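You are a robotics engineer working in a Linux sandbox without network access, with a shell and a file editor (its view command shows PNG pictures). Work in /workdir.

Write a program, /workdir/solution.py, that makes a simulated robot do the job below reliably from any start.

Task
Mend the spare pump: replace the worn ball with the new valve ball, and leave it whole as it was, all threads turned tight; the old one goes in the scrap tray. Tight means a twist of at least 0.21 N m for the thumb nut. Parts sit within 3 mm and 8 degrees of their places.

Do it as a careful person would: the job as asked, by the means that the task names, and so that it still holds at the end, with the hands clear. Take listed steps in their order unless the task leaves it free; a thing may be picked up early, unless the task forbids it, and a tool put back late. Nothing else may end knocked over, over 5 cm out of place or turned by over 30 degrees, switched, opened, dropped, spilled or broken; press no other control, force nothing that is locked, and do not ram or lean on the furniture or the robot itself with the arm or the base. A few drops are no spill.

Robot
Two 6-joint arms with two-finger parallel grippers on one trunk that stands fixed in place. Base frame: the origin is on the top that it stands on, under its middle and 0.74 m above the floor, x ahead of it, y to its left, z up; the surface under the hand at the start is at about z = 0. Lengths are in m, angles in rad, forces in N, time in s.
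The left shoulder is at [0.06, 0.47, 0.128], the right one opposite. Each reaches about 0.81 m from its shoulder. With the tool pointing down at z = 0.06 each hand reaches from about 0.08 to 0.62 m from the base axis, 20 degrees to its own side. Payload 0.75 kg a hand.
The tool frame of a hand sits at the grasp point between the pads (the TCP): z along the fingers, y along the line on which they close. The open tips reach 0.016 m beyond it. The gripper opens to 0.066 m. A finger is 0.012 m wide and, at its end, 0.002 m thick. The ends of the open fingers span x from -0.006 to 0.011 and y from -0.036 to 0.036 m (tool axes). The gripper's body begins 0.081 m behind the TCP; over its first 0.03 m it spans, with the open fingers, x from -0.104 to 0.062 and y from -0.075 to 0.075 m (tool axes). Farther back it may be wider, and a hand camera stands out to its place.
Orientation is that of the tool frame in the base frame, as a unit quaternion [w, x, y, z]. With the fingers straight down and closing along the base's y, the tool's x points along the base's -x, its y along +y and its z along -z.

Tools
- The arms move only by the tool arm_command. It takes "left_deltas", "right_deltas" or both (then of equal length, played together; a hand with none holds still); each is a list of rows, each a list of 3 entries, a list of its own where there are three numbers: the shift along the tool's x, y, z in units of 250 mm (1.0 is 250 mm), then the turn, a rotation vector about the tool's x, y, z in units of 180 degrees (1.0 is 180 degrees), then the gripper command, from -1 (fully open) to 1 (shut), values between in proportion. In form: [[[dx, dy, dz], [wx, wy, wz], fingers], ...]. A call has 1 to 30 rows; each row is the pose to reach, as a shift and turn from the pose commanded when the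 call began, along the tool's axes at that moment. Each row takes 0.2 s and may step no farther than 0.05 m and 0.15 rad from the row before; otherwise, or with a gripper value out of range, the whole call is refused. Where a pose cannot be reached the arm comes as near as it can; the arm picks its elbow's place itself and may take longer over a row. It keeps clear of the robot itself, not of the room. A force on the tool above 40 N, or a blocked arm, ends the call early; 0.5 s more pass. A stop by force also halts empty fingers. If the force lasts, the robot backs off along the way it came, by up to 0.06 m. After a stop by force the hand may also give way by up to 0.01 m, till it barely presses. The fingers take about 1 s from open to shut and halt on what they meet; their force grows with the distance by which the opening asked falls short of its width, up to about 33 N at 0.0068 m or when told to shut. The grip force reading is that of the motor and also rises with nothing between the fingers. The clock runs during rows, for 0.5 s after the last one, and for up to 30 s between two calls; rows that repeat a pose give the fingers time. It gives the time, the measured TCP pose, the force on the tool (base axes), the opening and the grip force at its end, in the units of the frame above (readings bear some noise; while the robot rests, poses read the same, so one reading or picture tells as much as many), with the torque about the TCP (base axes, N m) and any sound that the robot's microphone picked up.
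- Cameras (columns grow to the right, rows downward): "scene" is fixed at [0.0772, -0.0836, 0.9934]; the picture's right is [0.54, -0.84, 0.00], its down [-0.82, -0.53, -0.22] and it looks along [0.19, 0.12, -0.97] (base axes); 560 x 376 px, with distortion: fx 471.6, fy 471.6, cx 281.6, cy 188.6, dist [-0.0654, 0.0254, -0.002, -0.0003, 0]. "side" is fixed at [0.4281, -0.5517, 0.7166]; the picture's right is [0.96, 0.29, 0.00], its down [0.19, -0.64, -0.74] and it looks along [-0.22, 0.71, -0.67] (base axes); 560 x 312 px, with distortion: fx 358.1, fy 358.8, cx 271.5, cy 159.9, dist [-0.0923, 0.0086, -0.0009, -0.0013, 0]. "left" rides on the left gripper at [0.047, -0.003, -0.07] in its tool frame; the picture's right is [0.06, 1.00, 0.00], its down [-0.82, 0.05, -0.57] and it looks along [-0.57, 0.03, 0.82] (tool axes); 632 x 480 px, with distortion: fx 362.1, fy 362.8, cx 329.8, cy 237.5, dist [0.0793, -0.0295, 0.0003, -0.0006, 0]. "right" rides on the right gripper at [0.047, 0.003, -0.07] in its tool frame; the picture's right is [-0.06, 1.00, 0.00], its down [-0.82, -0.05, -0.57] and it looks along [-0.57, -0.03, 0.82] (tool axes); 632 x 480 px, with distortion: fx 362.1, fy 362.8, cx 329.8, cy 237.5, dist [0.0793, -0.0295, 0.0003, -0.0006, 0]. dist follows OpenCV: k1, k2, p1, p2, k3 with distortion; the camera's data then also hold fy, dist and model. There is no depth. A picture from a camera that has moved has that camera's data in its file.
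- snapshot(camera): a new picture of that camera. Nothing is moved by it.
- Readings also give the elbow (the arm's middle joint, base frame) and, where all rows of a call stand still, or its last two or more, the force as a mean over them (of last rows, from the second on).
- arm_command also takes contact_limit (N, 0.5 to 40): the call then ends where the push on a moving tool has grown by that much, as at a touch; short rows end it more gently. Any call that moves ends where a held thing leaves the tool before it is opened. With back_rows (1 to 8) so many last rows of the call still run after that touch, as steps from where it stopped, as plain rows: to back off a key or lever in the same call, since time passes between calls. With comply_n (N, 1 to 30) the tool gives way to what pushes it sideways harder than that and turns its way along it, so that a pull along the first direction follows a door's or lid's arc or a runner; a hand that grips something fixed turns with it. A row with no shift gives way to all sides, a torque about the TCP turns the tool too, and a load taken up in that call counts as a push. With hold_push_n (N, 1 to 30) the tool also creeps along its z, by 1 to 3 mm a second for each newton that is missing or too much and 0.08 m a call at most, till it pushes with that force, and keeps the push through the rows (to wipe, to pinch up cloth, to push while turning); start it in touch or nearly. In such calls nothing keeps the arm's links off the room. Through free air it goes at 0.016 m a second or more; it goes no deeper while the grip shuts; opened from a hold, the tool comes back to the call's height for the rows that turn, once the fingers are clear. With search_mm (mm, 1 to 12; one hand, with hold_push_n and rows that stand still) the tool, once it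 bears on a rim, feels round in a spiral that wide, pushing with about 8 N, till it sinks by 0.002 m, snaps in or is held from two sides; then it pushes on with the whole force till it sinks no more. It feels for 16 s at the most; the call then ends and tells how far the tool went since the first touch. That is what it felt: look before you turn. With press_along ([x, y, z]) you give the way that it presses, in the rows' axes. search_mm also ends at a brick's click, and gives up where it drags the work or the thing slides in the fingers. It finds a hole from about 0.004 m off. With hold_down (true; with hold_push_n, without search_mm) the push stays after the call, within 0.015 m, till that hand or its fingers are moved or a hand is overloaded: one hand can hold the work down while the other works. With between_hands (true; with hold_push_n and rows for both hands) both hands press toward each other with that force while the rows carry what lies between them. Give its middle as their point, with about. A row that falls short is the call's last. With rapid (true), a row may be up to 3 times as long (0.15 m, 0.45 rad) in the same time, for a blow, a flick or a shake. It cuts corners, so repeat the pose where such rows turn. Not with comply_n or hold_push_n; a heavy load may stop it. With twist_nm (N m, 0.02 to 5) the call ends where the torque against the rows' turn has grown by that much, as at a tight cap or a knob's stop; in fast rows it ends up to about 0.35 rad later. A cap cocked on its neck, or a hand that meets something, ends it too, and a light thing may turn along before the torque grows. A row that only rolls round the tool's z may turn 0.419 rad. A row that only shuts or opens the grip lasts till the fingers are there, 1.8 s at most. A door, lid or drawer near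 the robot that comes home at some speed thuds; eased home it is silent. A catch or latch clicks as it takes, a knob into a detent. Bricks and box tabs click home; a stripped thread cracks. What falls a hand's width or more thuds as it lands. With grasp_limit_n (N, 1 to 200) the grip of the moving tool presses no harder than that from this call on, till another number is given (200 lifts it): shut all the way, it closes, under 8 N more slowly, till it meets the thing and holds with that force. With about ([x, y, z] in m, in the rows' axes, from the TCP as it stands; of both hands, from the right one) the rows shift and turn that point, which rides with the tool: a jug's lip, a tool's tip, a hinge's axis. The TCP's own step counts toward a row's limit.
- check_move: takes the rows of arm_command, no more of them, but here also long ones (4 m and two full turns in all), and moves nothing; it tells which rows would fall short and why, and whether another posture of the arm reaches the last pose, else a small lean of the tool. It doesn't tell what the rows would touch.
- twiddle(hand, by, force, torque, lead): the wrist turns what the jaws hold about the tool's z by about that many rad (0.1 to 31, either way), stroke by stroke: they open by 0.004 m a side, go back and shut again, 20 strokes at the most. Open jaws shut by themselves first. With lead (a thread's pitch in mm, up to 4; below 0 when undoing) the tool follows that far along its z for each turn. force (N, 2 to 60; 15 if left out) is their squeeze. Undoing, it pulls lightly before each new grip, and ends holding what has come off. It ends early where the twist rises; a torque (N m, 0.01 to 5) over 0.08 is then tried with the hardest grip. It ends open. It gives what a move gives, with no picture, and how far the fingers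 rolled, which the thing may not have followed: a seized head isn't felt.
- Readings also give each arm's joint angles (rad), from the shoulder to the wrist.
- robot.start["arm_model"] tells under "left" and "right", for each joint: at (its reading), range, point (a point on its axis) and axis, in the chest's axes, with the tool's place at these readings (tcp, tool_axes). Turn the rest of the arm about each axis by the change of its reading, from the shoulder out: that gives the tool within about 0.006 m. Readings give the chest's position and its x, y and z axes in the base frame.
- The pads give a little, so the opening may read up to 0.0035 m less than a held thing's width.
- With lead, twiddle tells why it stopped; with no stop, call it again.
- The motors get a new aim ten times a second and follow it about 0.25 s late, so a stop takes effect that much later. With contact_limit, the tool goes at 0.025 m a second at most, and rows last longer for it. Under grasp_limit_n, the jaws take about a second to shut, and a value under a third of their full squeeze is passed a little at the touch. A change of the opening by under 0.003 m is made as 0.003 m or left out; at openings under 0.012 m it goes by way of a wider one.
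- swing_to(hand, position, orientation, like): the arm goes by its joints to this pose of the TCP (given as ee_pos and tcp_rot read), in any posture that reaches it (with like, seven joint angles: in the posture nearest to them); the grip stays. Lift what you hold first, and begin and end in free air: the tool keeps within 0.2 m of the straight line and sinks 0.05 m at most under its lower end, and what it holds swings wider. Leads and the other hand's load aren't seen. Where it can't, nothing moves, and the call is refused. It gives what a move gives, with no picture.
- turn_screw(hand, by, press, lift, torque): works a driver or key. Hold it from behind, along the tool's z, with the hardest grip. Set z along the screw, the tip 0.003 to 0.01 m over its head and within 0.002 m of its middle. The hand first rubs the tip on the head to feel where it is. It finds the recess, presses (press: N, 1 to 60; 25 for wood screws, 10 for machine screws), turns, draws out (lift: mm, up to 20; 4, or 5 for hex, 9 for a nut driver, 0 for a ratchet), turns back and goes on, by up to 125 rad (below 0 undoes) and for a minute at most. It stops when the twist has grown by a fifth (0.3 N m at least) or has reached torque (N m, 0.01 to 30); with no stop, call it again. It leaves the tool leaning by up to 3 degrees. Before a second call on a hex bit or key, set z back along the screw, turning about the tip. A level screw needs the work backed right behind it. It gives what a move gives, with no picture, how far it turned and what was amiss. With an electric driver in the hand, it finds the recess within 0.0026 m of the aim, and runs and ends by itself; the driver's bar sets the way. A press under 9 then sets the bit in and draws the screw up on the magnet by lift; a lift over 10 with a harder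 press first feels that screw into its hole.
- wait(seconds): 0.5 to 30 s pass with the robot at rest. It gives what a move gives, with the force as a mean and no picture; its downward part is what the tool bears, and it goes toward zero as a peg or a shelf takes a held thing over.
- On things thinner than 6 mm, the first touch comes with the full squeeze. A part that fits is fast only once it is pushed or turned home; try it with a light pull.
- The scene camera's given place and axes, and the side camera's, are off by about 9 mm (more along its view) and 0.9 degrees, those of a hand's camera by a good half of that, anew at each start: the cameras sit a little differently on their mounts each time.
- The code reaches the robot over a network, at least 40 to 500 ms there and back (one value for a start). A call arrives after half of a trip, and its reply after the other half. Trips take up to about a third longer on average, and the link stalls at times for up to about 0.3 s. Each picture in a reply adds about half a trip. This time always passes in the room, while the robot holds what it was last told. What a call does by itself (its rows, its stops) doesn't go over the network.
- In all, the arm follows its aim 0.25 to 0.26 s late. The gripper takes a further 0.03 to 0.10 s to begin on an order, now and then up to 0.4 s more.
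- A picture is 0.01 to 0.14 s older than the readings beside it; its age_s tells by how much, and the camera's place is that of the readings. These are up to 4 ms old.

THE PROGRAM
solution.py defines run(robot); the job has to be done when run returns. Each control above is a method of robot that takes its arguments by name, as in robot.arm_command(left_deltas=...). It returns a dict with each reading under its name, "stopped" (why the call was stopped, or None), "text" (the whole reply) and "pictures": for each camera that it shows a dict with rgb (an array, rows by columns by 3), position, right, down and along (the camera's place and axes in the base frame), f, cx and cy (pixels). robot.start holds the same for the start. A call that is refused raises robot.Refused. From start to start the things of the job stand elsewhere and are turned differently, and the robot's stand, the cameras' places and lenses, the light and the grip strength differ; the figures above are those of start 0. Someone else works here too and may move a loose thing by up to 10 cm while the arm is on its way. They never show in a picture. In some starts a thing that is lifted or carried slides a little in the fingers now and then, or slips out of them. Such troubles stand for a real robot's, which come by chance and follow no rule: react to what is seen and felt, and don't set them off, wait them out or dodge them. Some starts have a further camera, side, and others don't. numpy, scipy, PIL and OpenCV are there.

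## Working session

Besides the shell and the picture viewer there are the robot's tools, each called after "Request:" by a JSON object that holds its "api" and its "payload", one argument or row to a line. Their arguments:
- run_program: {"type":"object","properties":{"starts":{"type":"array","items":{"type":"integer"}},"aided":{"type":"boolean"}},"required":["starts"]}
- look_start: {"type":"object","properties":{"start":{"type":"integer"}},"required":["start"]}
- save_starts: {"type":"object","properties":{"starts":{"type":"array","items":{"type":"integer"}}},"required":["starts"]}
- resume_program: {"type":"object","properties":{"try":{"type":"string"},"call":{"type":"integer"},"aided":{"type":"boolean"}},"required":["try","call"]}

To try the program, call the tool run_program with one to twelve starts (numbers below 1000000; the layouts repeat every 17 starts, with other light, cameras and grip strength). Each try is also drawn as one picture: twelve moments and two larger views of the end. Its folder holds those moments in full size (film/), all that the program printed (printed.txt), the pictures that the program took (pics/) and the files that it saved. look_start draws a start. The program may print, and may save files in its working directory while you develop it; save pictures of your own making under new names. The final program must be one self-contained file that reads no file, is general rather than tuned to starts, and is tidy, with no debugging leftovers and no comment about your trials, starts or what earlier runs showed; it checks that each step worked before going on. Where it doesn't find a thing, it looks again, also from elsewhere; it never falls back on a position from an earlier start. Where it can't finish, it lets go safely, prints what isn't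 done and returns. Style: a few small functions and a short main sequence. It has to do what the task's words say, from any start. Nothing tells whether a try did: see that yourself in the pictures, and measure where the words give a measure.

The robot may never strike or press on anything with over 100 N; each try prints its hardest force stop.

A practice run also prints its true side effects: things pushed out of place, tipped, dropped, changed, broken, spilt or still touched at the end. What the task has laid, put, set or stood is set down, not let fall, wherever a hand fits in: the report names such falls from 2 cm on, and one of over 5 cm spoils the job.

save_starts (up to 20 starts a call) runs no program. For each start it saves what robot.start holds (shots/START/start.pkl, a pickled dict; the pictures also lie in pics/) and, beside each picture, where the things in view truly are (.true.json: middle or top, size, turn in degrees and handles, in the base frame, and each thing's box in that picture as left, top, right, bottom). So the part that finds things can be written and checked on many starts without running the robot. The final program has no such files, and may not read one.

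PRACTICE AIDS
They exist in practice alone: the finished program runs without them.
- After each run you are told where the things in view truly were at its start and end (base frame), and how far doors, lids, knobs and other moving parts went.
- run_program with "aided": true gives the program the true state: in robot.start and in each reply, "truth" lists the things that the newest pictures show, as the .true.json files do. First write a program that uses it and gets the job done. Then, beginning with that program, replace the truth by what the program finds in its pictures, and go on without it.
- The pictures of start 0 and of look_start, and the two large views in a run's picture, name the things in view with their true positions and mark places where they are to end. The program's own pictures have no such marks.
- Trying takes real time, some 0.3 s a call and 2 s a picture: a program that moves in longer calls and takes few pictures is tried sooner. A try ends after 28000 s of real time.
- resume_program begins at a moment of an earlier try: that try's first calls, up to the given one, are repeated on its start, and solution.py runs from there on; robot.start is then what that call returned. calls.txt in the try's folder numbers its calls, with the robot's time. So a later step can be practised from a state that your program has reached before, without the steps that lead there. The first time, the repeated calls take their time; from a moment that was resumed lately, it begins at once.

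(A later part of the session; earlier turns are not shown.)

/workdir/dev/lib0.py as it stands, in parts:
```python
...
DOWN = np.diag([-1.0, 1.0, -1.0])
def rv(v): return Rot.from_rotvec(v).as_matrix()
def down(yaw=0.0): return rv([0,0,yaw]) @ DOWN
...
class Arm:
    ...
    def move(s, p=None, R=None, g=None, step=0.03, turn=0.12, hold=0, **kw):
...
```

```bash
cd /workdir && ls -R runs | head -80; head -c 6000 runs/002_start0/printed.txt; head -c 1500 runs/002_start0/calls.txt
```

```text
runs:
002_start0

runs/002_start0:
calls.txt
film
film.png
pics
printed.txt
solution.py

runs/002_start0/film:
00_0s.png
01_7s.png
02_7s.png
03_12s.png
04_18s.png
05_23s.png
06_23s.png
07_28s.png
08_34s.png
09_35s.png
10_35s.png
11_35s.png

runs/002_start0/pics:
000_left.json
000_left.png
000_right.json
000_right.png
000_scene.json
000_scene.png
000_side.json
000_side.png
003_right.json
003_right.png
006_right.json
006_right.png
008_right.json
008_right.png
010_right.json
010_right.png
013_right.json
013_right.png
015_right.json
015_right.png
019_right.json
019_right.png
021_right.json
021_right.png
024_right.json
024_right.png
028_right.json
028_right.png
031_right.json
031_right.png
033_right.json
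033_right.png
036_right.json
036_right.png
037_scene.json
037_scene.png
['Refused', 'start']
 t 2.3 cmd [0.25 0.35 0.3 ] err mm [ 0.3 -1.3  2.2] rot deg [-0.23  0.12 -0.11] f [ 2.  -1.9  2.1] tq [-0.08 -0.08  0.02] w 0.0659 0.1 q [ 0.567 -0.403  0.     1.723  0.002  1.833  0.565] None
time: 2.3
left_ee_pos: [0.2503, 0.3487, 0.3022]
left_tcp_rot: [-0.004, 0.001, 1.0, 0.003]
left_force: [2.0, -1.9, 2.1]
left_ft_torque: [-0.08, -0.08, 0.02]
left_gripper_width: 0.0659
left_grip_force: 0.1
left_joint angles: [0.567, -0.403, 0.0, 1.723, 0.002, 1.833, 0.565]
left_elbow: [0.007, 0.5041, 0.4269]
right_ee_pos: [0.2796, -0.0767, 0.3065]
right_tcp_rot: [-0.003, -0.001, 1.0, -0.005]
right_force: [-1.5, -2.7, -3.3]
right_ft_torque: [0.1, -0.06, 0.01]
right_gripper_width: 0.0659
right_grip_force: 0.0
right_joint angles: [1.061, 0.452, 0.0, 0.656, 0.0, 2.047, 1.058]
right_elbow: [0.1502, -0.3091, 0.372]
left joints allow a turn about the tool's z of: [3.491, -2.443]
chest position: [-0.0, 0.0002, 0.128]
chest axes: [[1.0, 0.0, 0.0], [0.0, 1.0, 0.0], [0.0, 0.0, 1.0]]
dict_keys(['stopped', 'text', 'time', 'left_ee_pos', 'left_tcp_rot', 'left_force', 'left_ft_torque', 'left_gripper_width', 'left_grip_force', 'left_joint angles', 'left_elbow', 'right_ee_pos', 'right_tcp_rot', 'right_force', 'right_ft_torque', 'right_gripper_width', 'right_grip_force', 'right_joint angles', 'right_elbow', "left joints allow a turn about the tool's z of", 'chest position', 'chest axes', 'truth', 'pictures']) dict_keys([])
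 t 4.7 cmd [ 0.45 -0.11  0.24] err mm [  0.6   1.7 -10.5] rot deg [-0.64  1.38  0.18] f [3.6 4.2 1.3] tq [-0.07  0.13 -0.02] w 0.0659 0.1 q [ 0.897  0.377  0.     1.136 -0.422  1.312  0.934] None
 t 6.8 cmd [0.45 0.02 0.24] err mm [ -0.8 -37.3   2.8] rot deg [0.47 0.19 0.01] f [-1.5 -2.4 -0.9] tq [ 0.09 -0.07  0.04] w 0.0659 0.1 q [ 1.007  0.84   0.     0.286 -0.452  1.682  0.88 ] None
 t 8.2 cmd [0.45 0.15 0.24] err mm [  -0.9 -167.2    2.8] rot deg [0.47 0.08 0.01] f [-1.2 -3.5  0.4] tq [ 0.09 -0.02  0.05] w 0.0659 0.0 q [ 1.007  0.841  0.     0.281 -0.452  1.684  0.88 ] None
taken dict_keys(['stopped', 'text', 'taken', 'truth', 'pictures'])
 t 9.6 cmd [0.45 0.15 0.19] err mm [  -2.6 -166.3   43.7] rot deg [  0.45 -12.     0.07] f [-2.1 -2.2 -0.4] tq [ 0.09 -0.14  0.03] w 0.0659 0.0 q [ 1.     0.859  0.     0.267 -0.421  1.703  0.878] None
 t 12.0 cmd [0.45 0.02 0.19] err mm [  -2.8 -164.3   30.1] rot deg [ -0.66 -10.83  -0.22] f [3.2 3.8 1.6] tq [-0.05  0.03 -0.06] w 0.0659 0.1 q [ 0.841  0.279  0.     1.304 -0.386  1.251  0.906] None
 t 14.3 cmd [ 0.45 -0.11  0.19] err mm [  -1.5 -164.7   32.9] rot deg [  0.03 -10.69  -0.23] f [3.3 1.7 1.1] tq [-0.06  0.07 -0.06] w 0.0659 0.1 q [ 0.585 -0.016  0.     1.684 -0.297  1.075  0.675] None
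 t 16.2 cmd [ 0.4  -0.11  0.25] err mm [ -11.2 -166.7   18.5] rot deg [ -0.23 -11.14  -0.23] f [ 0.1  0.1 -1.2] tq [ 0.03 -0.07  0.  ] w 0.0659 0.1 q [ 0.59  -0.028  0.     1.482 -0.11   1.529  0.588] None
 t 18.0 cmd [ 0.285 -0.1    0.2  ] err mm [  -2.3 -166.9    2.8] rot deg [  0.   -11.48  -0.11] f [2.4 1.7 1.1] tq [-0.09  0.1  -0.02] w 0.0659 0.1 q [ 0.838 -0.278  0.     1.962 -0.154  1.325  0.866] None
 t 19.6 cmd [ 0.285 -0.1    0.16 ] err mm [   5.1 -166.5   12.1] rot deg [  1.15 -12.17  -0.23] f [-0.2 -0.1  2. ] tq [-0.06  0.09 -0.01] w 0.0659 0.0 q [ 0.817 -0.257  0.     2.049 -0.152  1.192  0.866] None
 t 21.2 cmd [ 0.285 -0.1    0.22 ] err mm [  -6.8 -168.    -2.2] rot deg [ -0.23 -11.25   0.  ] f [-0.1  0.7 -1.4] tq [ 0.05 -0.09  0.03] w 0.0659 0.0 q [ 0.846 -0.29   0.     1.923 -0.152  1.382  0.866] None
 t 22.9 cmd [0.24 0.01 0.22] err mm [  -7.6 -170.1   -3.1] rot deg [  0.8  -12.06  -0.11] f [-1.8 -3.6 -2.8] tq [ 0.09 -0.03  0.03] w 0.0659 0.0 q [ 1.168 -0.084  0.     1.719 -0.19   1.412  1.19 ] None
 t 24.6 cmd [0.19 0.01 0.22] err mm [  -4.5 -165.3  -18. ] rot deg [ -0.46 -11.82   0.  ] f [0.9 4.2 0.8] tq [-0.04  0.05  0.05] w 0.0659 0.2 q [ 1.309 -0.099  0.     1.785 -0.202  1.414  1.337] None
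 t 26.2 cmd [0.19 0.01 0.1 ] err mm [  18.3 -163.9   -2.9] rot deg [  1.03 -12.17   0.  ] f [0.1 0.5 1.7] tq [-0.07  0.04 -0.05] w 0.0659 0.1 q [ 1.244  0.01   0.     2.028 -0.229  1.03   1.356] None
 t 28.4 cmd [ 0.21 -0.08  0.1 ] err mm [  19.5 -164.2   -9.4] rot deg [  0.   -11.78  -0.59] f [0.3 2.4 1.2] tq [-0.05 -0.02 -0.03] w 0.0659 0.1 q [ 1.328 -0.22   0.     2.429 -0.759  0.932  1.806] None
 t 31.6 cmd [ 0.21 -0.08  0.1 ] err mm [  19.4 -165.8   -9.4] rot deg [ -0.07 -12.1   -0.25] f [-0.4  2.2 -0.8] tq [-0.05 -0.06  0.  ] w 0.0 23.3 q [ 1.332 -0.227  0.     2.438 -0.768  0.929  1.808] None
 t 34.1 cmd [ 0.21 -0.08  0.1 ] err mm [  19.6 -166.1   -9.4] rot deg [  0.05 -12.1   -0.22] f [-0.4  1.7 -0.8] tq [-0.08 -0.05 -0.02] w 0.033 0.1 q [ 1.33  -0.227  0.     2.438 -0.768  0.929  1.808] None
1 2.3 s arm_command
2 4.7 s arm_command
3 4.9 s snapshot
4 6.8 s arm_command
5 7.1 s snapshot
6 8.2 s arm_command
7 8.5 s snapshot
8 9.6 s arm_command
9 9.9 s snapshot
10 12.0 s arm_command
11 12.3 s snapshot
12 14.3 s arm_command
13 14.7 s snapshot
14 16.2 s arm_command
15 18.0 s arm_command
16 18.3 s snapshot
17 19.6 s arm_command
18 19.9 s snapshot
19 21.2 s arm_command
20 22.9 s arm_command
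21 23.3 s snapshot
22 24.6 s arm_command
23 26.2 s arm_command
24 26.6 s snapshot
25 28.4 s arm_command
26 28.6 s snapshot
27 31.6 s arm_command
28 31.9 s snapshot
29 34.1 s arm_command
30 34.5 s snapshot
31 34.9 s snapshot
```

```bash
cd /workdir && cat > mont.py <<'E'
import sys,cv2,numpy as np,os
out,cols,scale=sys.argv[1],int(sys.argv[2]),float(sys.argv[3])
ims=[]
for f in sys.argv[4:]:
    i=cv2.imread(f); i=cv2.resize(i,None,fx=scale,fy=scale,interpolation=cv2.INTER_AREA if scale<1 else cv2.INTER_CUBIC)
    p=f.split('/'); cv2.putText(i,(p[1] if len(p)>2 else '')+' '+os.path.basename(f)[:-4],(3,14),0,0.45,(0,255,255),1); ims.append(i)
H=max(i.shape[0] for i in ims);W=max(i.shape[1] for i in ims)
rows=-(-len(ims)//cols); m=np.zeros((rows*H,cols*W,3),np.uint8)
for k,i in enumerate(ims): m[k//cols*H:k//cols*H+i.shape[0],k%cols*W:k%cols*W+i.shape[1]]=i
cv2.imwrite('view/'+out+'.jpg',m,[cv2.IMWRITE_JPEG_QUALITY,93])
E
P=runs/002_start0/pics; python3 mont.py a 2 1.3 $P/003_right.png $P/006_right.png $P/010_right.png $P/013_right.png; python3 -c "
import cv2
i=cv2.imread('view/a.jpg');cv2.imwrite('view/a.jpg',i[::-1,::-1])"; python3 mont.py b 2 0.8 $P/019_right.png $P/031_right.png $P/033_right.png $P/036_right.png
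```

```text
(no output)
```

View /workdir/view/a.jpg

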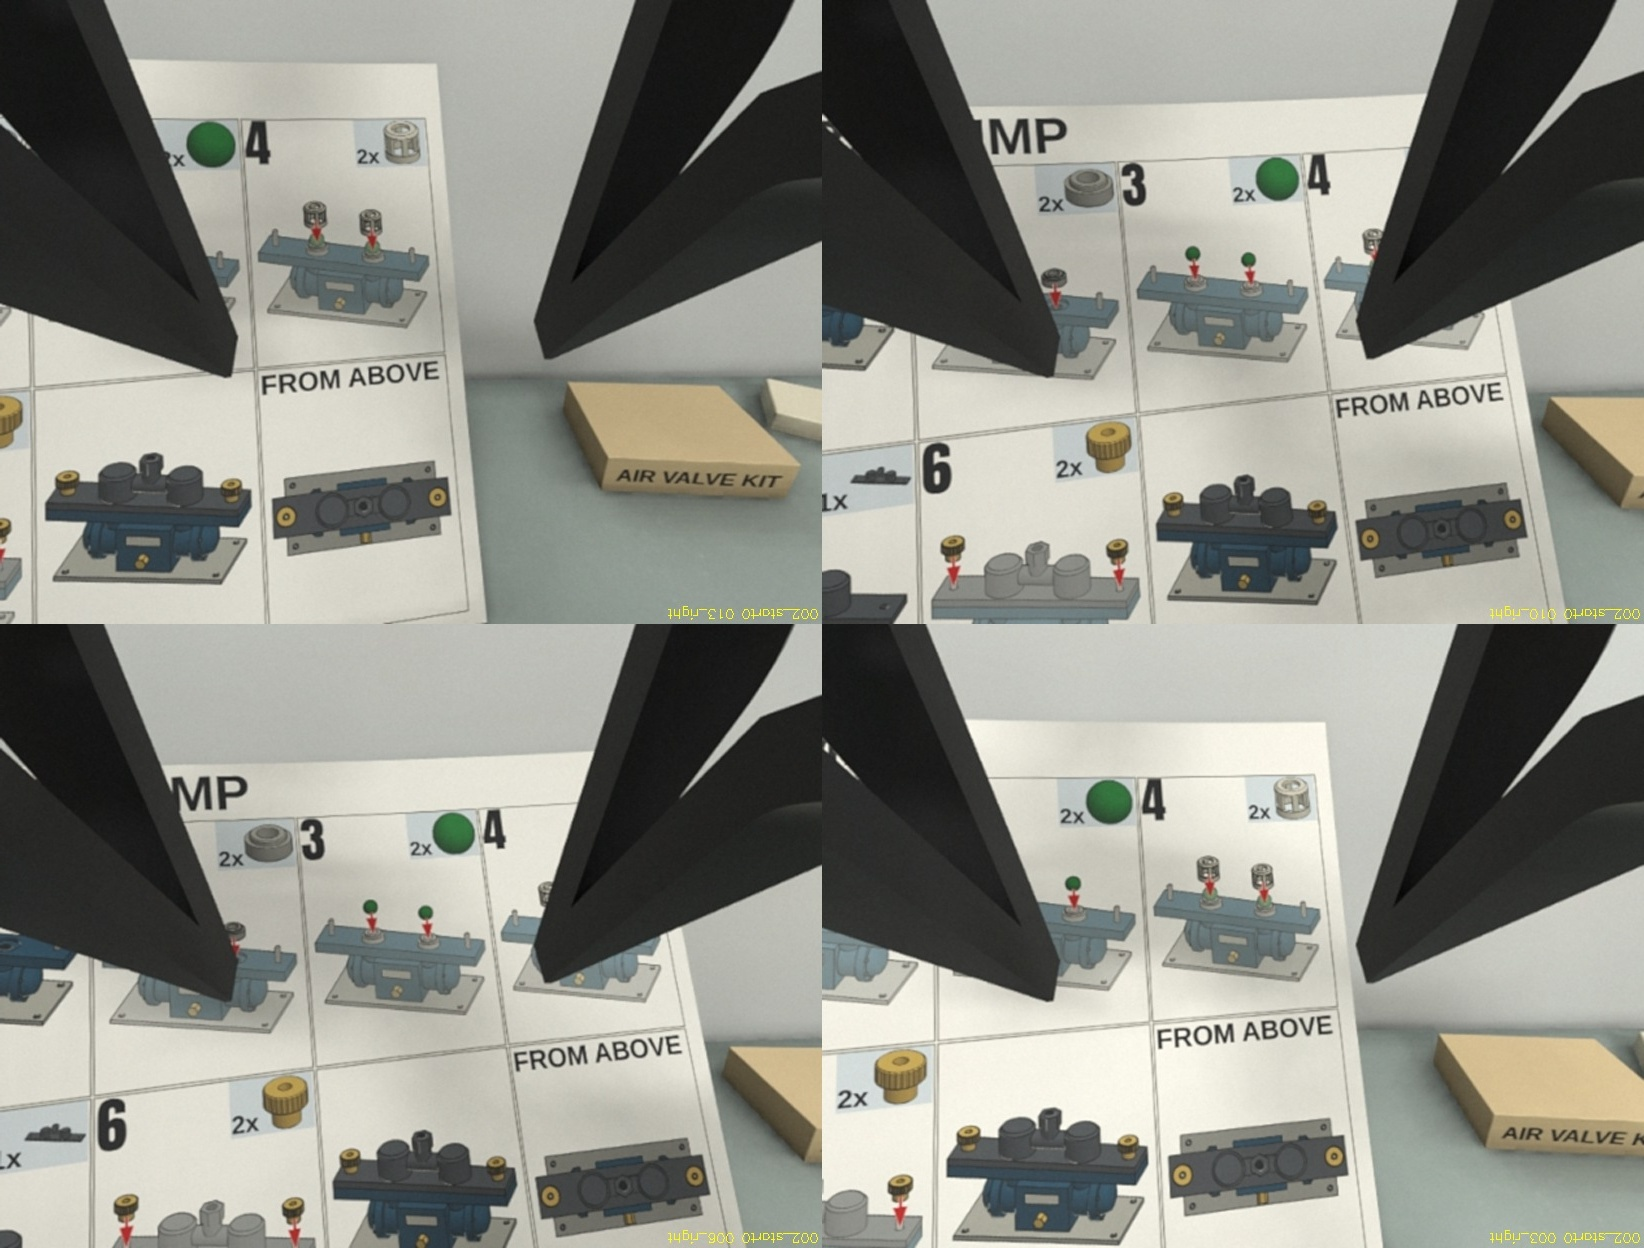

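View /workdir/view/b.jpg

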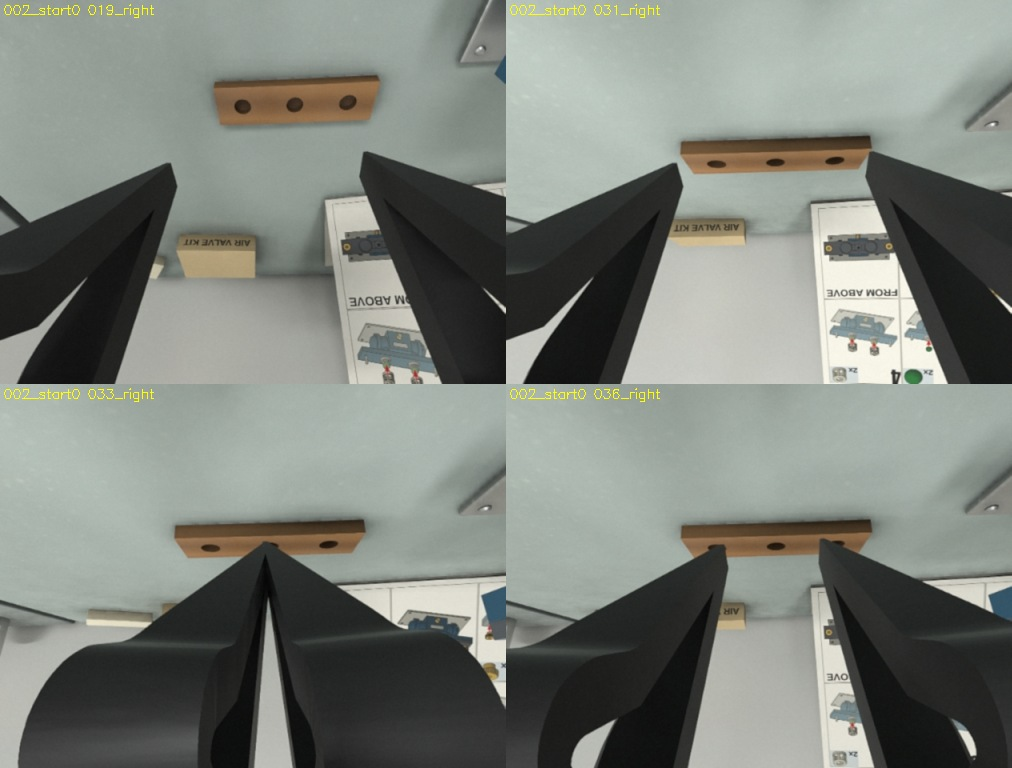

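```bash
cd /workdir && cat >> dev/lib0.py <<'E'
J6=[0,1,3,4,5,6]
class Kin:
    def __init__(s, start, side):
        m=start['arm_model'][side]; c=np.array([0,0,start['chest position'][2]])
        s.at=np.array(m['at'])[J6]; s.rng=np.array(m['range'])[J6]
        s.pt=np.array(m['point'])[J6]+c; s.ax=np.array(m['axis'])[J6]; s.ax/=np.linalg.norm(s.ax,axis=1)[:,None]
        s.tcp=np.array(m['tcp'])+c; s.R0=Rot.from_matrix(np.array(m['tool_axes']).T).as_matrix()
    def fk(s,q):
        R=np.eye(3); t=np.zeros(3); A=[];P=[]
        for a,p,d in zip(s.ax,s.pt,q-s.at):
            A.append(R@a); P.append(R@p+t)
            Q=rv(a*d); t=t+R@(p-Q@p); R=R@Q
        p=R@s.tcp+t; A=np.array(A)
        return p,R@s.R0,np.vstack([np.cross(A,p-np.array(P)).T,A.T])
    def ik(s,p,R,q):
        q=q.copy()
        for _ in range(60):
            a,B,J=s.fk(q); e=np.r_[p-a,Rot.from_matrix(R@B.T).as_rotvec()]
            if np.abs(e).max()<1e-6: return q
            d=np.linalg.solve(J.T@J+1e-6*np.eye(6),J.T@e); q+=d*min(1,0.3/np.abs(d).max())
        return None
LOG=[]
def log(a,tag,pic=False):
    d=dict(tag=tag,side=a.side,cp=a.cp.copy(),cR=a.cR.copy(),p=a.p,R=a.R,q=a.q,f=a.f,t=a.t,w=a.w,gf=a.gf,time=a.r['time'])
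    if pic:
        r=a.robot.snapshot(camera=a.side); d['pic']=r['pictures'][a.side]; d['truth']=r.get('truth')
    LOG.append(d); pickle.dump(LOG,open('log.pkl','wb'))
E
cat > dev/e2.py <<'E'
def run(robot):
    L, A = Arm(robot,'left'), Arm(robot,'right')
    L.move([0.25,0.35,0.3])
    def go(p,R=DOWN,pic=False,tag='',**kw):
        A.move(p,R,**kw); log(A,tag,pic)
    go([0.285,-0.1,0.2],pic=True)
    go([0.285,-0.1,0.15],pic=True)
    for k in range(1,6): go([0.285,-0.1,0.15+0.003*k],tag='up')
    go([0.285,-0.1,0.165],tag='still',hold=5)
    for k in range(1,6): go([0.285+0.002*k,-0.1,0.165],tag='x',pic=k==5)
    for k in range(4,-6,-1): go([0.285+0.002*k,-0.1,0.165],tag='-x',pic=k==-5)
    for yaw in (0.8,1.57,2.4,0,-0.8,-1.57): go([0.285,-0.1,0.16],down(yaw),pic=True,tag='yaw')
    go([0.285,-0.1,0.2],down(1.57),pic=True)
    go([0.285,-0.04,0.19],down(1.57),pic=True)
    go([0.285,0.01,0.19],down(1.57),pic=True)
    go([0.285,0.01,0.19],down(0),pic=True)
    go([0.24,0.01,0.19],down(0),pic=True)
    go([0.2,-0.03,0.19],down(0))
    go([0.2,-0.03,0.1],down(0),pic=True)
    go([0.22,-0.1,0.07],down(0),pic=True)
    go([0.2,-0.2,0.1],down(0.8),pic=True)
    go([0.285,-0.2,0.1],down(1.57),pic=True)
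    rng=np.random.default_rng(0)
    for k in range(30):
        go([rng.uniform(0.2,0.35),rng.uniform(-0.3,-0.2),rng.uniform(0.08,0.22)],down(rng.uniform(0,1.5)),tag='rand',hold=(0,3)[k%2])
E
cat dev/lib0.py dev/e2.py > solution.py
```

```text
(no output)
```

Request:
{"api": "run_program", "payload": {
  "starts": [0],
  "aided": true
}}

```text
start 0: the program ran to its end; ended at 141 s after 89 calls; force stops 0; side effects: none; picture: runs/003_start0/film.png
truly, at the start (base frame, m): valve ball middle [0.373, 0.061, 0.011], turned 163.0 degrees; manifold middle [0.285, 0.01, 0.122], turned -90.0 degrees; thumb nut middle [0.285, 0.12, 0.11], turned -90.0 degrees; thumb nut middle [0.285, -0.1, 0.11], turned -90.0 degrees; pump scrap top [0.26, 0.187, 0.004], turned -161.0 degrees; scrap tray middle [0.26, 0.187, 0.015], turned -161.0 degrees; ball rest middle [0.365, -0.24, 0.006], turned -90.0 degrees; leaflet middle [0.586, 0.027, 0.133], turned -83.0 degrees
truly, at the end (base frame, m): valve ball middle [0.373, 0.061, 0.011], turned 163.0 degrees; manifold middle [0.285, 0.01, 0.122], turned -90.0 degrees; thumb nut middle [0.285, 0.12, 0.11], turned -90.0 degrees; thumb nut middle [0.285, -0.1, 0.11], turned -90.0 degrees; pump scrap top [0.26, 0.187, 0.004], turned -161.0 degrees; ball rest middle [0.365, -0.24, 0.006], turned -90.0 degrees; scrap tray middle [0.26, 0.187, 0.015], turned -161.0 degrees; sealed spares carton middle [0.645, -0.355, 0.015], turned -94.0 degrees; leaflet middle [0.586, 0.027, 0.133], turned -83.0 degrees; painted swatch middle [0.665, -0.51, 0.009], turned -120.0 degrees
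```

```bash
cd /workdir && ls runs/003_start0 && cat > an1.py <<'E'
import sys; sys.path.insert(0,'dev')
from lib0 import *
st=pickle.load(open('shots/0/start.pkl','rb')); K=Kin(st,'right')
Lg=pickle.load(open('runs/003_start0/log.pkl','rb'))
prev=None;k=0
for d in Lg:
    q=K.ik(d['p'],d['R'],d['q'][J6]); qc=K.ik(d['cp'],d['cR'],q); J=K.fk(q)[2]
    tau=J.T@np.r_[d['f'],d['t']]
    if prev is None: prev=qc
    print(f"{d['tag']:5}",((d['p']-d['cp'])*1000).round(1),'dq',((qc-prev)*1000).round().astype(int),'e',((qc-q)*1000).round(1),'tau',tau.round(2))
    prev=qc
    if 'pic' in d: cv2.imwrite(f'view/p{k}.png',d['pic']['rgb'][...,::-1]);k+=1
E
python3 an1.py; python3 mont.py a 3 0.9 view/p{0,1,5,8,10,11,12,13,14}.png; python3 mont.py b 2 1.2 view/p{15,16,17,18}.png
```

```text
calls.txt
film
film.png
log.pkl
pics
printed.txt
solution.py
      [ 0.2  1.2 -6.7] dq [0 0 0 0 0 0] e [ -1.1 -21.4   8.6   0.1 -10.5  -3.1] tau [-0.07  0.09 -1.22  0.01 -0.91 -0.02]
      [-0.8  0.1  1.4] dq [   0   16  144    0 -160    0] e [-1.9 -1.1  6.3  0.4 -9.7 -1.9] tau [ 0.04 -0.39 -1.21  0.03 -0.65  0.01]
up    [-0.6 -0.1 -1.9] dq [ 0 -2 -8  0  9  0] e [-1.2 -2.7 -2.4  0.4  0.7 -1.3] tau [ 0.33  0.1  -0.41  0.19 -0.38 -0.01]
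up    [-0.5 -0.7 -3.6] dq [ 0 -2 -8  0  9  0] e [-0.5 -5.1 -4.7  0.7  0.9 -2.6] tau [0.23 0.45 0.75 0.1  0.21 0.  ]
up    [-0.9 -0.8 -4.3] dq [ 0 -2 -8  0  9  0] e [-0.4 -5.1 -7.1 -1.   2.2 -2.2] tau [-0.37  1.18  1.16 -0.1   0.17  0.03]
up    [-0.6 -0.6 -5.2] dq [ 0 -1 -8  0  9  0] e [-0.5 -7.7 -6.3  0.1  2.4 -2.5] tau [0.03 0.95 0.85 0.05 0.07 0.03]
up    [-0.7 -0.8 -5.4] dq [ 0 -1 -8  0  9  0] e [-0.4 -6.9 -8.2  0.1  3.4 -2.5] tau [-0.09  0.71  1.01 -0.    0.29  0.03]
still [-0.3 -0.4 -4.2] dq [0 0 0 0 0 0] e [ 0.3 -7.  -3.9 -1.   1.  -1.5] tau [ 0.07  0.85  0.72  0.08  0.01 -0.  ]
x     [-0.6 -0.3 -1.9] dq [-4  4 -5  0  2 -4] e [-0.7 -3.8 -0.8 -0.3 -2.6 -2.7] tau [-0.2   0.67  1.06 -0.06  0.37  0.01]
x     [-1.7 -0.5 -1. ] dq [-4  4 -5  0  2 -4] e [-2.9  1.  -4.9  0.4 -0.6 -5. ] tau [ 0.01  0.42  0.86  0.01  0.32 -0.02]
x     [-1.1 -0.4  1. ] dq [-4  4 -5  0  2 -4] e [-2.4  4.3 -3.   1.7 -0.3 -6.6] tau [0.15 0.55 1.3  0.09 0.63 0.  ]
x     [-1.8 -0.6  1.7] dq [-4  4 -5  0  2 -4] e [-3.1  7.7 -5.5  0.6  0.6 -5.1] tau [0.25 0.55 1.36 0.13 0.66 0.02]
x     [-1.5 -0.3  4. ] dq [-4  4 -5  0  2 -4] e [-3.4 11.  -2.7  1.9 -0.  -5.6] tau [ 0.18  0.42  1.37  0.08  0.75 -0.01]
-x    [ 0.7 -0.2  4.2] dq [ 4 -4  5  0 -2  4] e [ 0.7  6.7  4.3  1.9 -2.7 -1.5] tau [0.16 0.46 0.96 0.06 0.43 0.  ]
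-x    [1.8 0.5 4.3] dq [ 4 -4  5  0 -2  4] e [ 2.5  3.8  8.8  0.8 -2.7  2.4] tau [-0.01  0.24 -0.18  0.01 -0.28 -0.05]
-x    [ 1.5 -0.6  1.3] dq [ 4 -4  5  0 -2  4] e [ 3.7 -0.4  5.   0.  -4.6  3.7] tau [-0.46 -0.53 -1.2  -0.21 -0.58 -0.03]
-x    [ 1.2 -0.3  0.3] dq [ 4 -4  5  0 -2  4] e [ 2.5 -4.2  7.2  0.4 -7.4  2.5] tau [ 0.32  0.26 -0.67  0.11 -0.58 -0.03]
-x    [ 1.3 -0.4 -1.3] dq [ 4 -4  5  0 -2  4] e [ 2.7 -7.8  7.   0.8 -8.1  2.6] tau [ 0.1  -0.55 -1.22  0.07 -0.52 -0.01]
-x    [ 0.2  0.8 -2.9] dq [ 4 -4  5  0 -2  4] e [ -0.9 -10.1   4.9   0.7  -3.8  -1. ] tau [ 0.   -0.5  -1.16 -0.02 -0.52 -0.01]
-x    [ 0.6  0.3 -4.7] dq [ 4 -4  5  0 -2  4] e [  0.4 -13.2   3.4   1.   -3.5   0.2] tau [-0.13  0.13 -1.12 -0.05 -0.84 -0.01]
-x    [ 0.5  0.2 -5.9] dq [ 4 -3  5  0 -2  4] e [  0.2 -16.4   3.9   1.3  -5.3  -0. ] tau [ 0.08 -0.15 -1.29 -0.   -0.76 -0.03]
-x    [ 0.8 -0.4 -8.6] dq [ 4 -3  5  0 -2  4] e [  1.4 -19.6  -0.7   1.5  -2.    1.2] tau [ 0.08  0.19 -1.03  0.03 -0.77 -0.02]
-x    [ 0.6  0.4 -8.3] dq [ 4 -3  5  0 -2  4] e [ -0.2 -19.6   0.3   2.1  -0.3  -2.5] tau [-0.01  0.22 -0.93  0.07 -0.77  0.01]
yaw   [-3.3 -2.  -2. ] dq [ -20   20  -12   -1   -8 -820] e [-3.9  0.8 -8.  -0.6 -7.2 -9. ] tau [-0.26  0.47  0.77 -0.11  0.43  0.02]
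yaw   [-1.  -0.8 -1.7] dq [   0    0    0   -1    0 -770] e [-1.7  1.6 -8.1  1.5  4.  -9.6] tau [-0.1   0.51  0.55 -0.01  0.19  0.02]
yaw   [-0.5 -1.1 -1.6] dq [   0    0    0    0   -1 -830] e [-0.9  0.8 -6.6  2.7  2.2 -5.1] tau [0.43 0.31 0.74 0.21 0.29 0.02]
yaw   [ 0.1 -0.4 -0.2] dq [   0    0    0    2    0 2400] e [ 0.2 -0.3 -0.3  1.1 -1.2  6. ] tau [-0.07  0.1   0.15 -0.07 -0.02 -0.04]
yaw   [ 0.1 -0.4  0. ] dq [  0   0   0   0  -1 800] e [-0.4 -0.2  0.2  2.3 -1.8  7.1] tau [-0.16  0.18  0.31 -0.03  0.06 -0.01]
yaw   [ 0.  -0.4  0.2] dq [  0   0   0   0  -1 770] e [-0.2 -0.4  1.2  1.5 -3.3  0.2] tau [ 0.27  0.24  0.69  0.13  0.3  -0.02]
      [-0.2 -0.5 -7.4] dq [    0   -11  -118    -1   130 -3140] e [  0.9  -8.8 -12.   -1.4   6.7  -4. ] tau [-0.13  0.62  0.65 -0.04  0.1   0.02]
      [ 0.3 -3.9  4.2] dq [  64  203 -278    0   75   64] e [  4.9  20.6 -19.3  -1.5   7.5   5.6] tau [ 0.37  0.82  1.68  0.19  1.   -0.  ]
      [ 0.5 -3.9  3.6] dq [  44  241 -414    0  173   44] e [  4.4  30.3 -42.5  -1.1  21.    7.8] tau [-0.07  1.19  1.63 -0.03  1.11 -0.05]
      [ 0.  -0.9  0.5] dq [   0    0    0    1    0 1570] e [-0.3  3.7 -5.1  2.7  0.4  6.4] tau [ 0.1   1.02  1.62  0.09  1.22 -0.04]
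      [  1.8  -2.2 -13.4] dq [  80 -110  194    0  -85   80] e [  2.8 -15.  -19.4   5.1   4.2   7.5] tau [ 0.87 -0.46 -1.46  0.29 -1.18 -0.05]
      [ 3.1  1.1 -9.9] dq [  51 -227  372    0 -144   51] e [  4.4 -25.    5.6   3.   -2.7   6.4] tau [ 0.25 -0.01 -1.32  0.07 -1.03 -0.02]
      [ 0.9 -1.1  9.6] dq [   0   43  236    0 -279    0] e [ 0.9 20.4  0.7  4.1 -7.2  3.8] tau [-0.06 -0.31 -0.32 -0.04 -0.05 -0.  ]
      [-1.6 -0.8 -4.9] dq [-100 -146  333    0 -187 -100] e [ -3.6 -14.3   3.1   1.7  -7.7  -4.4] tau [-0.05 -0.15 -1.37 -0.08 -0.79 -0.02]
      [ 0.3  1.6 -3.3] dq [ -70 -340  337   -1    4 -870] e [ -3.4  -9.8  -1.2   3.1  11.2 -10. ] tau [ 0.01 -0.14 -1.27 -0.07 -0.91 -0.05]
      [-1.6 -0.5  3.9] dq [-216  145 -175   -1   30 -986] e [-1.9 14.5 -4.3 -1.3 -2.  -9. ] tau [0.07 0.49 1.44 0.09 0.6  0.02]
rand  [-1.1  0.5 -2.6] dq [-180 -113  192    1  -79 1365] e [ 1.2 -8.5 -0.1 -8.6 -0.7 12.6] tau [ 0.   -0.01 -1.2   0.02 -0.65 -0.01]
rand  [-2.  -1.8  3.6] dq [  88  105 -410   -1  305 -981] e [ 3.1 15.8 -7.6 -6.5 -0.4 -3.3] tau [ 0.11  0.44  1.32  0.03  0.6  -0.01]
rand  [ 0.5  0.7 -4.8] dq [  88  -99   20    1   78 1178] e [ 3.4 -9.9 -4.8 -6.3  6.6 10.1] tau [ 0.06  0.09 -0.65  0.04 -0.61  0.01]
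rand  [ 0.2  1.  -6.7] dq [-299  -74  123    0  -49 -558] e [  4.1 -14.5  -6.8 -10.6   8.5   3.2] tau [-0.06 -0.07 -0.84 -0.01 -0.37  0.01]
rand  [0.9 0.7 3.8] dq [ 121  149   34    0 -184 -250] e [  6.2  11.3  -0.6 -11.2   6.2   2.5] tau [ 0.02 -0.23 -0.03  0.03  0.18 -0.01]
rand  [ 2.  -0.5 -2.4] dq [ 208 -434  260    0  175 -129] e [12.7 -2.7 -6.  -5.6 11.1  3.3] tau [-0.04  0.08 -0.77 -0.04 -0.72 -0.02]
rand  [-2.6 -3.5  0.3] dq [-171  247 -379    0  132 -671] e [  5.4  21.8 -21.5  -4.1  11.7  -2.4] tau [-0.06  0.26  1.15 -0.02  0.51  0.01]
rand  [-0.4 -1.3  6.2] dq [  38  100   35    1 -136  926] e [ 7.2 16.2  2.5 -9.  -5.3  9.4] tau [-0.07 -0.46 -0.23 -0.08  0.22 -0.03]
rand  [-0.2 -0.9 -1.9] dq [ 217 -136  225    0  -89  335] e [ 3.2 -2.7 -4.1 -2.7  1.   2.8] tau [-0.08  0.03 -1.08 -0.03 -0.63  0.01]
rand  [-3.6 -2.3  2.2] dq [-103  113 -314    0  201 -175] e [ -2.   20.  -14.8  -3.1   4.3  -4.4] tau [-0.02  0.23  1.31  0.01  0.64  0.03]
rand  [-2.8  0.4 -3.1] dq [-152  -80  247    0 -167 -122] e [-4.2 -2.3 -8.3 -4.8  1.7 -4.4] tau [-0.03 -0.03 -0.95 -0.04 -0.5   0.01]
rand  [-1.2  0.2  5.6] dq [ 186  129   38    0 -167 -242] e [-0.5 20.2 -3.6 -5.1  1.2 -2.4] tau [-0.2  -0.31 -0.37 -0.07  0.04  0.04]
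rand  [ 0.5 -1.5 -5.3] dq [ 112 -170  -87    1  257  688] e [ 6.5 -8.6 -9.3 -3.6  4.   9.8] tau [ 0.08  0.51  0.33  0.01 -0.23 -0.01]
rand  [-2.5  1.9  1.5] dq [-454  142   66    0 -207 -320] e [ -2.6   8.3  -4.1 -11.4   1.2  -1.6] tau [0.14 0.37 1.42 0.12 0.86 0.  ]
rand  [-0.3 -1.4  6.2] dq [302  22  27   0 -50 450] e [ 6.1 23.6 -5.1 -6.7  0.3  6.7] tau [ 0.03 -0.29 -0.39  0.    0.03 -0.02]
rand  [-0.7  0.5 -1.4] dq [-119 -122  208   -1  -86 -912] e [ 1.9 -7.3  2.3 -7.8 -3.2  6. ] tau [ 0.02 -0.21 -1.23 -0.02 -0.56  0.  ]
rand  [-1.  -1.9  2.5] dq [ 151   54 -114    0   61 -391] e [  4.9  18.6 -11.4  -6.    6.1  -3.5] tau [-0.2   0.14  0.6  -0.09  0.16  0.02]
rand  [-2.5 -0.6 -4.5] dq [-161 -181  -31    0  212 -139] e [ -2.6  -2.5 -13.   -2.6   5.7  -0.5] tau [-0.06  0.32  0.23 -0.03 -0.21  0.03]
rand  [-2.7 -1.9  2.8] dq [ 163  244 -190    1  -54  916] e [-1.6 14.8 -7.3 -2.3 -3.5  2.2] tau [0.02 0.2  1.24 0.01 0.85 0.01]
rand  [-2.  -0.9  2. ] dq [ -53   32 -250    0  218 -105] e [-1.4 12.4 -7.8 -2.3  3.6 -3.5] tau [0.11 0.65 1.39 0.11 0.51 0.02]
rand  [-1.1  2.5 -5.5] dq [-144  -37  242   -1 -205 -632] e [ -3.  -15.7  -0.8  -8.    3.4  -4.6] tau [ 0.    0.01 -1.33  0.02 -0.75  0.  ]
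rand  [ 1.   0.3 -3.1] dq [164 -80   2   0  78 -56] e [ 6.1 -6.4 -3.5 -6.7  7.  -4.1] tau [ 0.17  0.26 -0.55  0.02 -0.64 -0.02]
rand  [ 2.5  0.5 -4.2] dq [ 119 -101    2    0  100   65] e [ 4.8 -7.3 -7.1  1.9 13.9 -0.9] tau [-0.17  0.05 -0.88 -0.15 -0.73 -0.01]
rand  [-0.1 -2.  -3.9] dq [ 68  11 -36   0  25  84] e [  3.8   6.7 -19.4  -1.2  15.3   7.2] tau [-0.06  0.48  0.66 -0.09 -0.01 -0.03]
rand  [-3.4 -1.5  0.9] dq [-39  67 -25   0 -42 163] e [ -7.3  14.2 -11.8   0.6   3.8  -1.2] tau [0.06 0.01 1.05 0.07 0.81 0.03]
rand  [ 0.8  3.3 -3.2] dq [-286  -80  122    0  -42 -438] e [ -4.7 -18.5   7.3  -2.6  -0.7  -2.9] tau [ 0.21 -0.06 -1.31  0.19 -0.71  0.04]
rand  [1.8 0.5 5.4] dq [ 155   39  134    0 -173  144] e [ 5.7 11.6  7.2 -3.  -2.   2.3] tau [ 0.14 -0.29 -0.55 -0.01 -0.05 -0.02]
rand  [-0.7 -1.5 -3.8] dq [ 136  -33  -50    1   83 1490] e [ 0.1 -3.5 -9.7  0.9  4.3 -0.7] tau [ 0.13  0.32  0.04  0.17 -0.3   0.03]
rand  [-3.3 -1.1  0.9] dq [ -424    45  -113    -1    68 -1151] e [  1.1  16.3 -13.5  -6.6   4.8  -4.5] tau [ 0.07  0.51  1.47  0.03  0.49 -0.  ]
rand  [-3.4 -0.5  2.2] dq [ -42   89 -134    0   45  627] e [  1.5  18.8 -13.3  -9.3   6.6   6.5] tau [ 0.01  0.21  0.96 -0.01  0.39 -0.01]
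```

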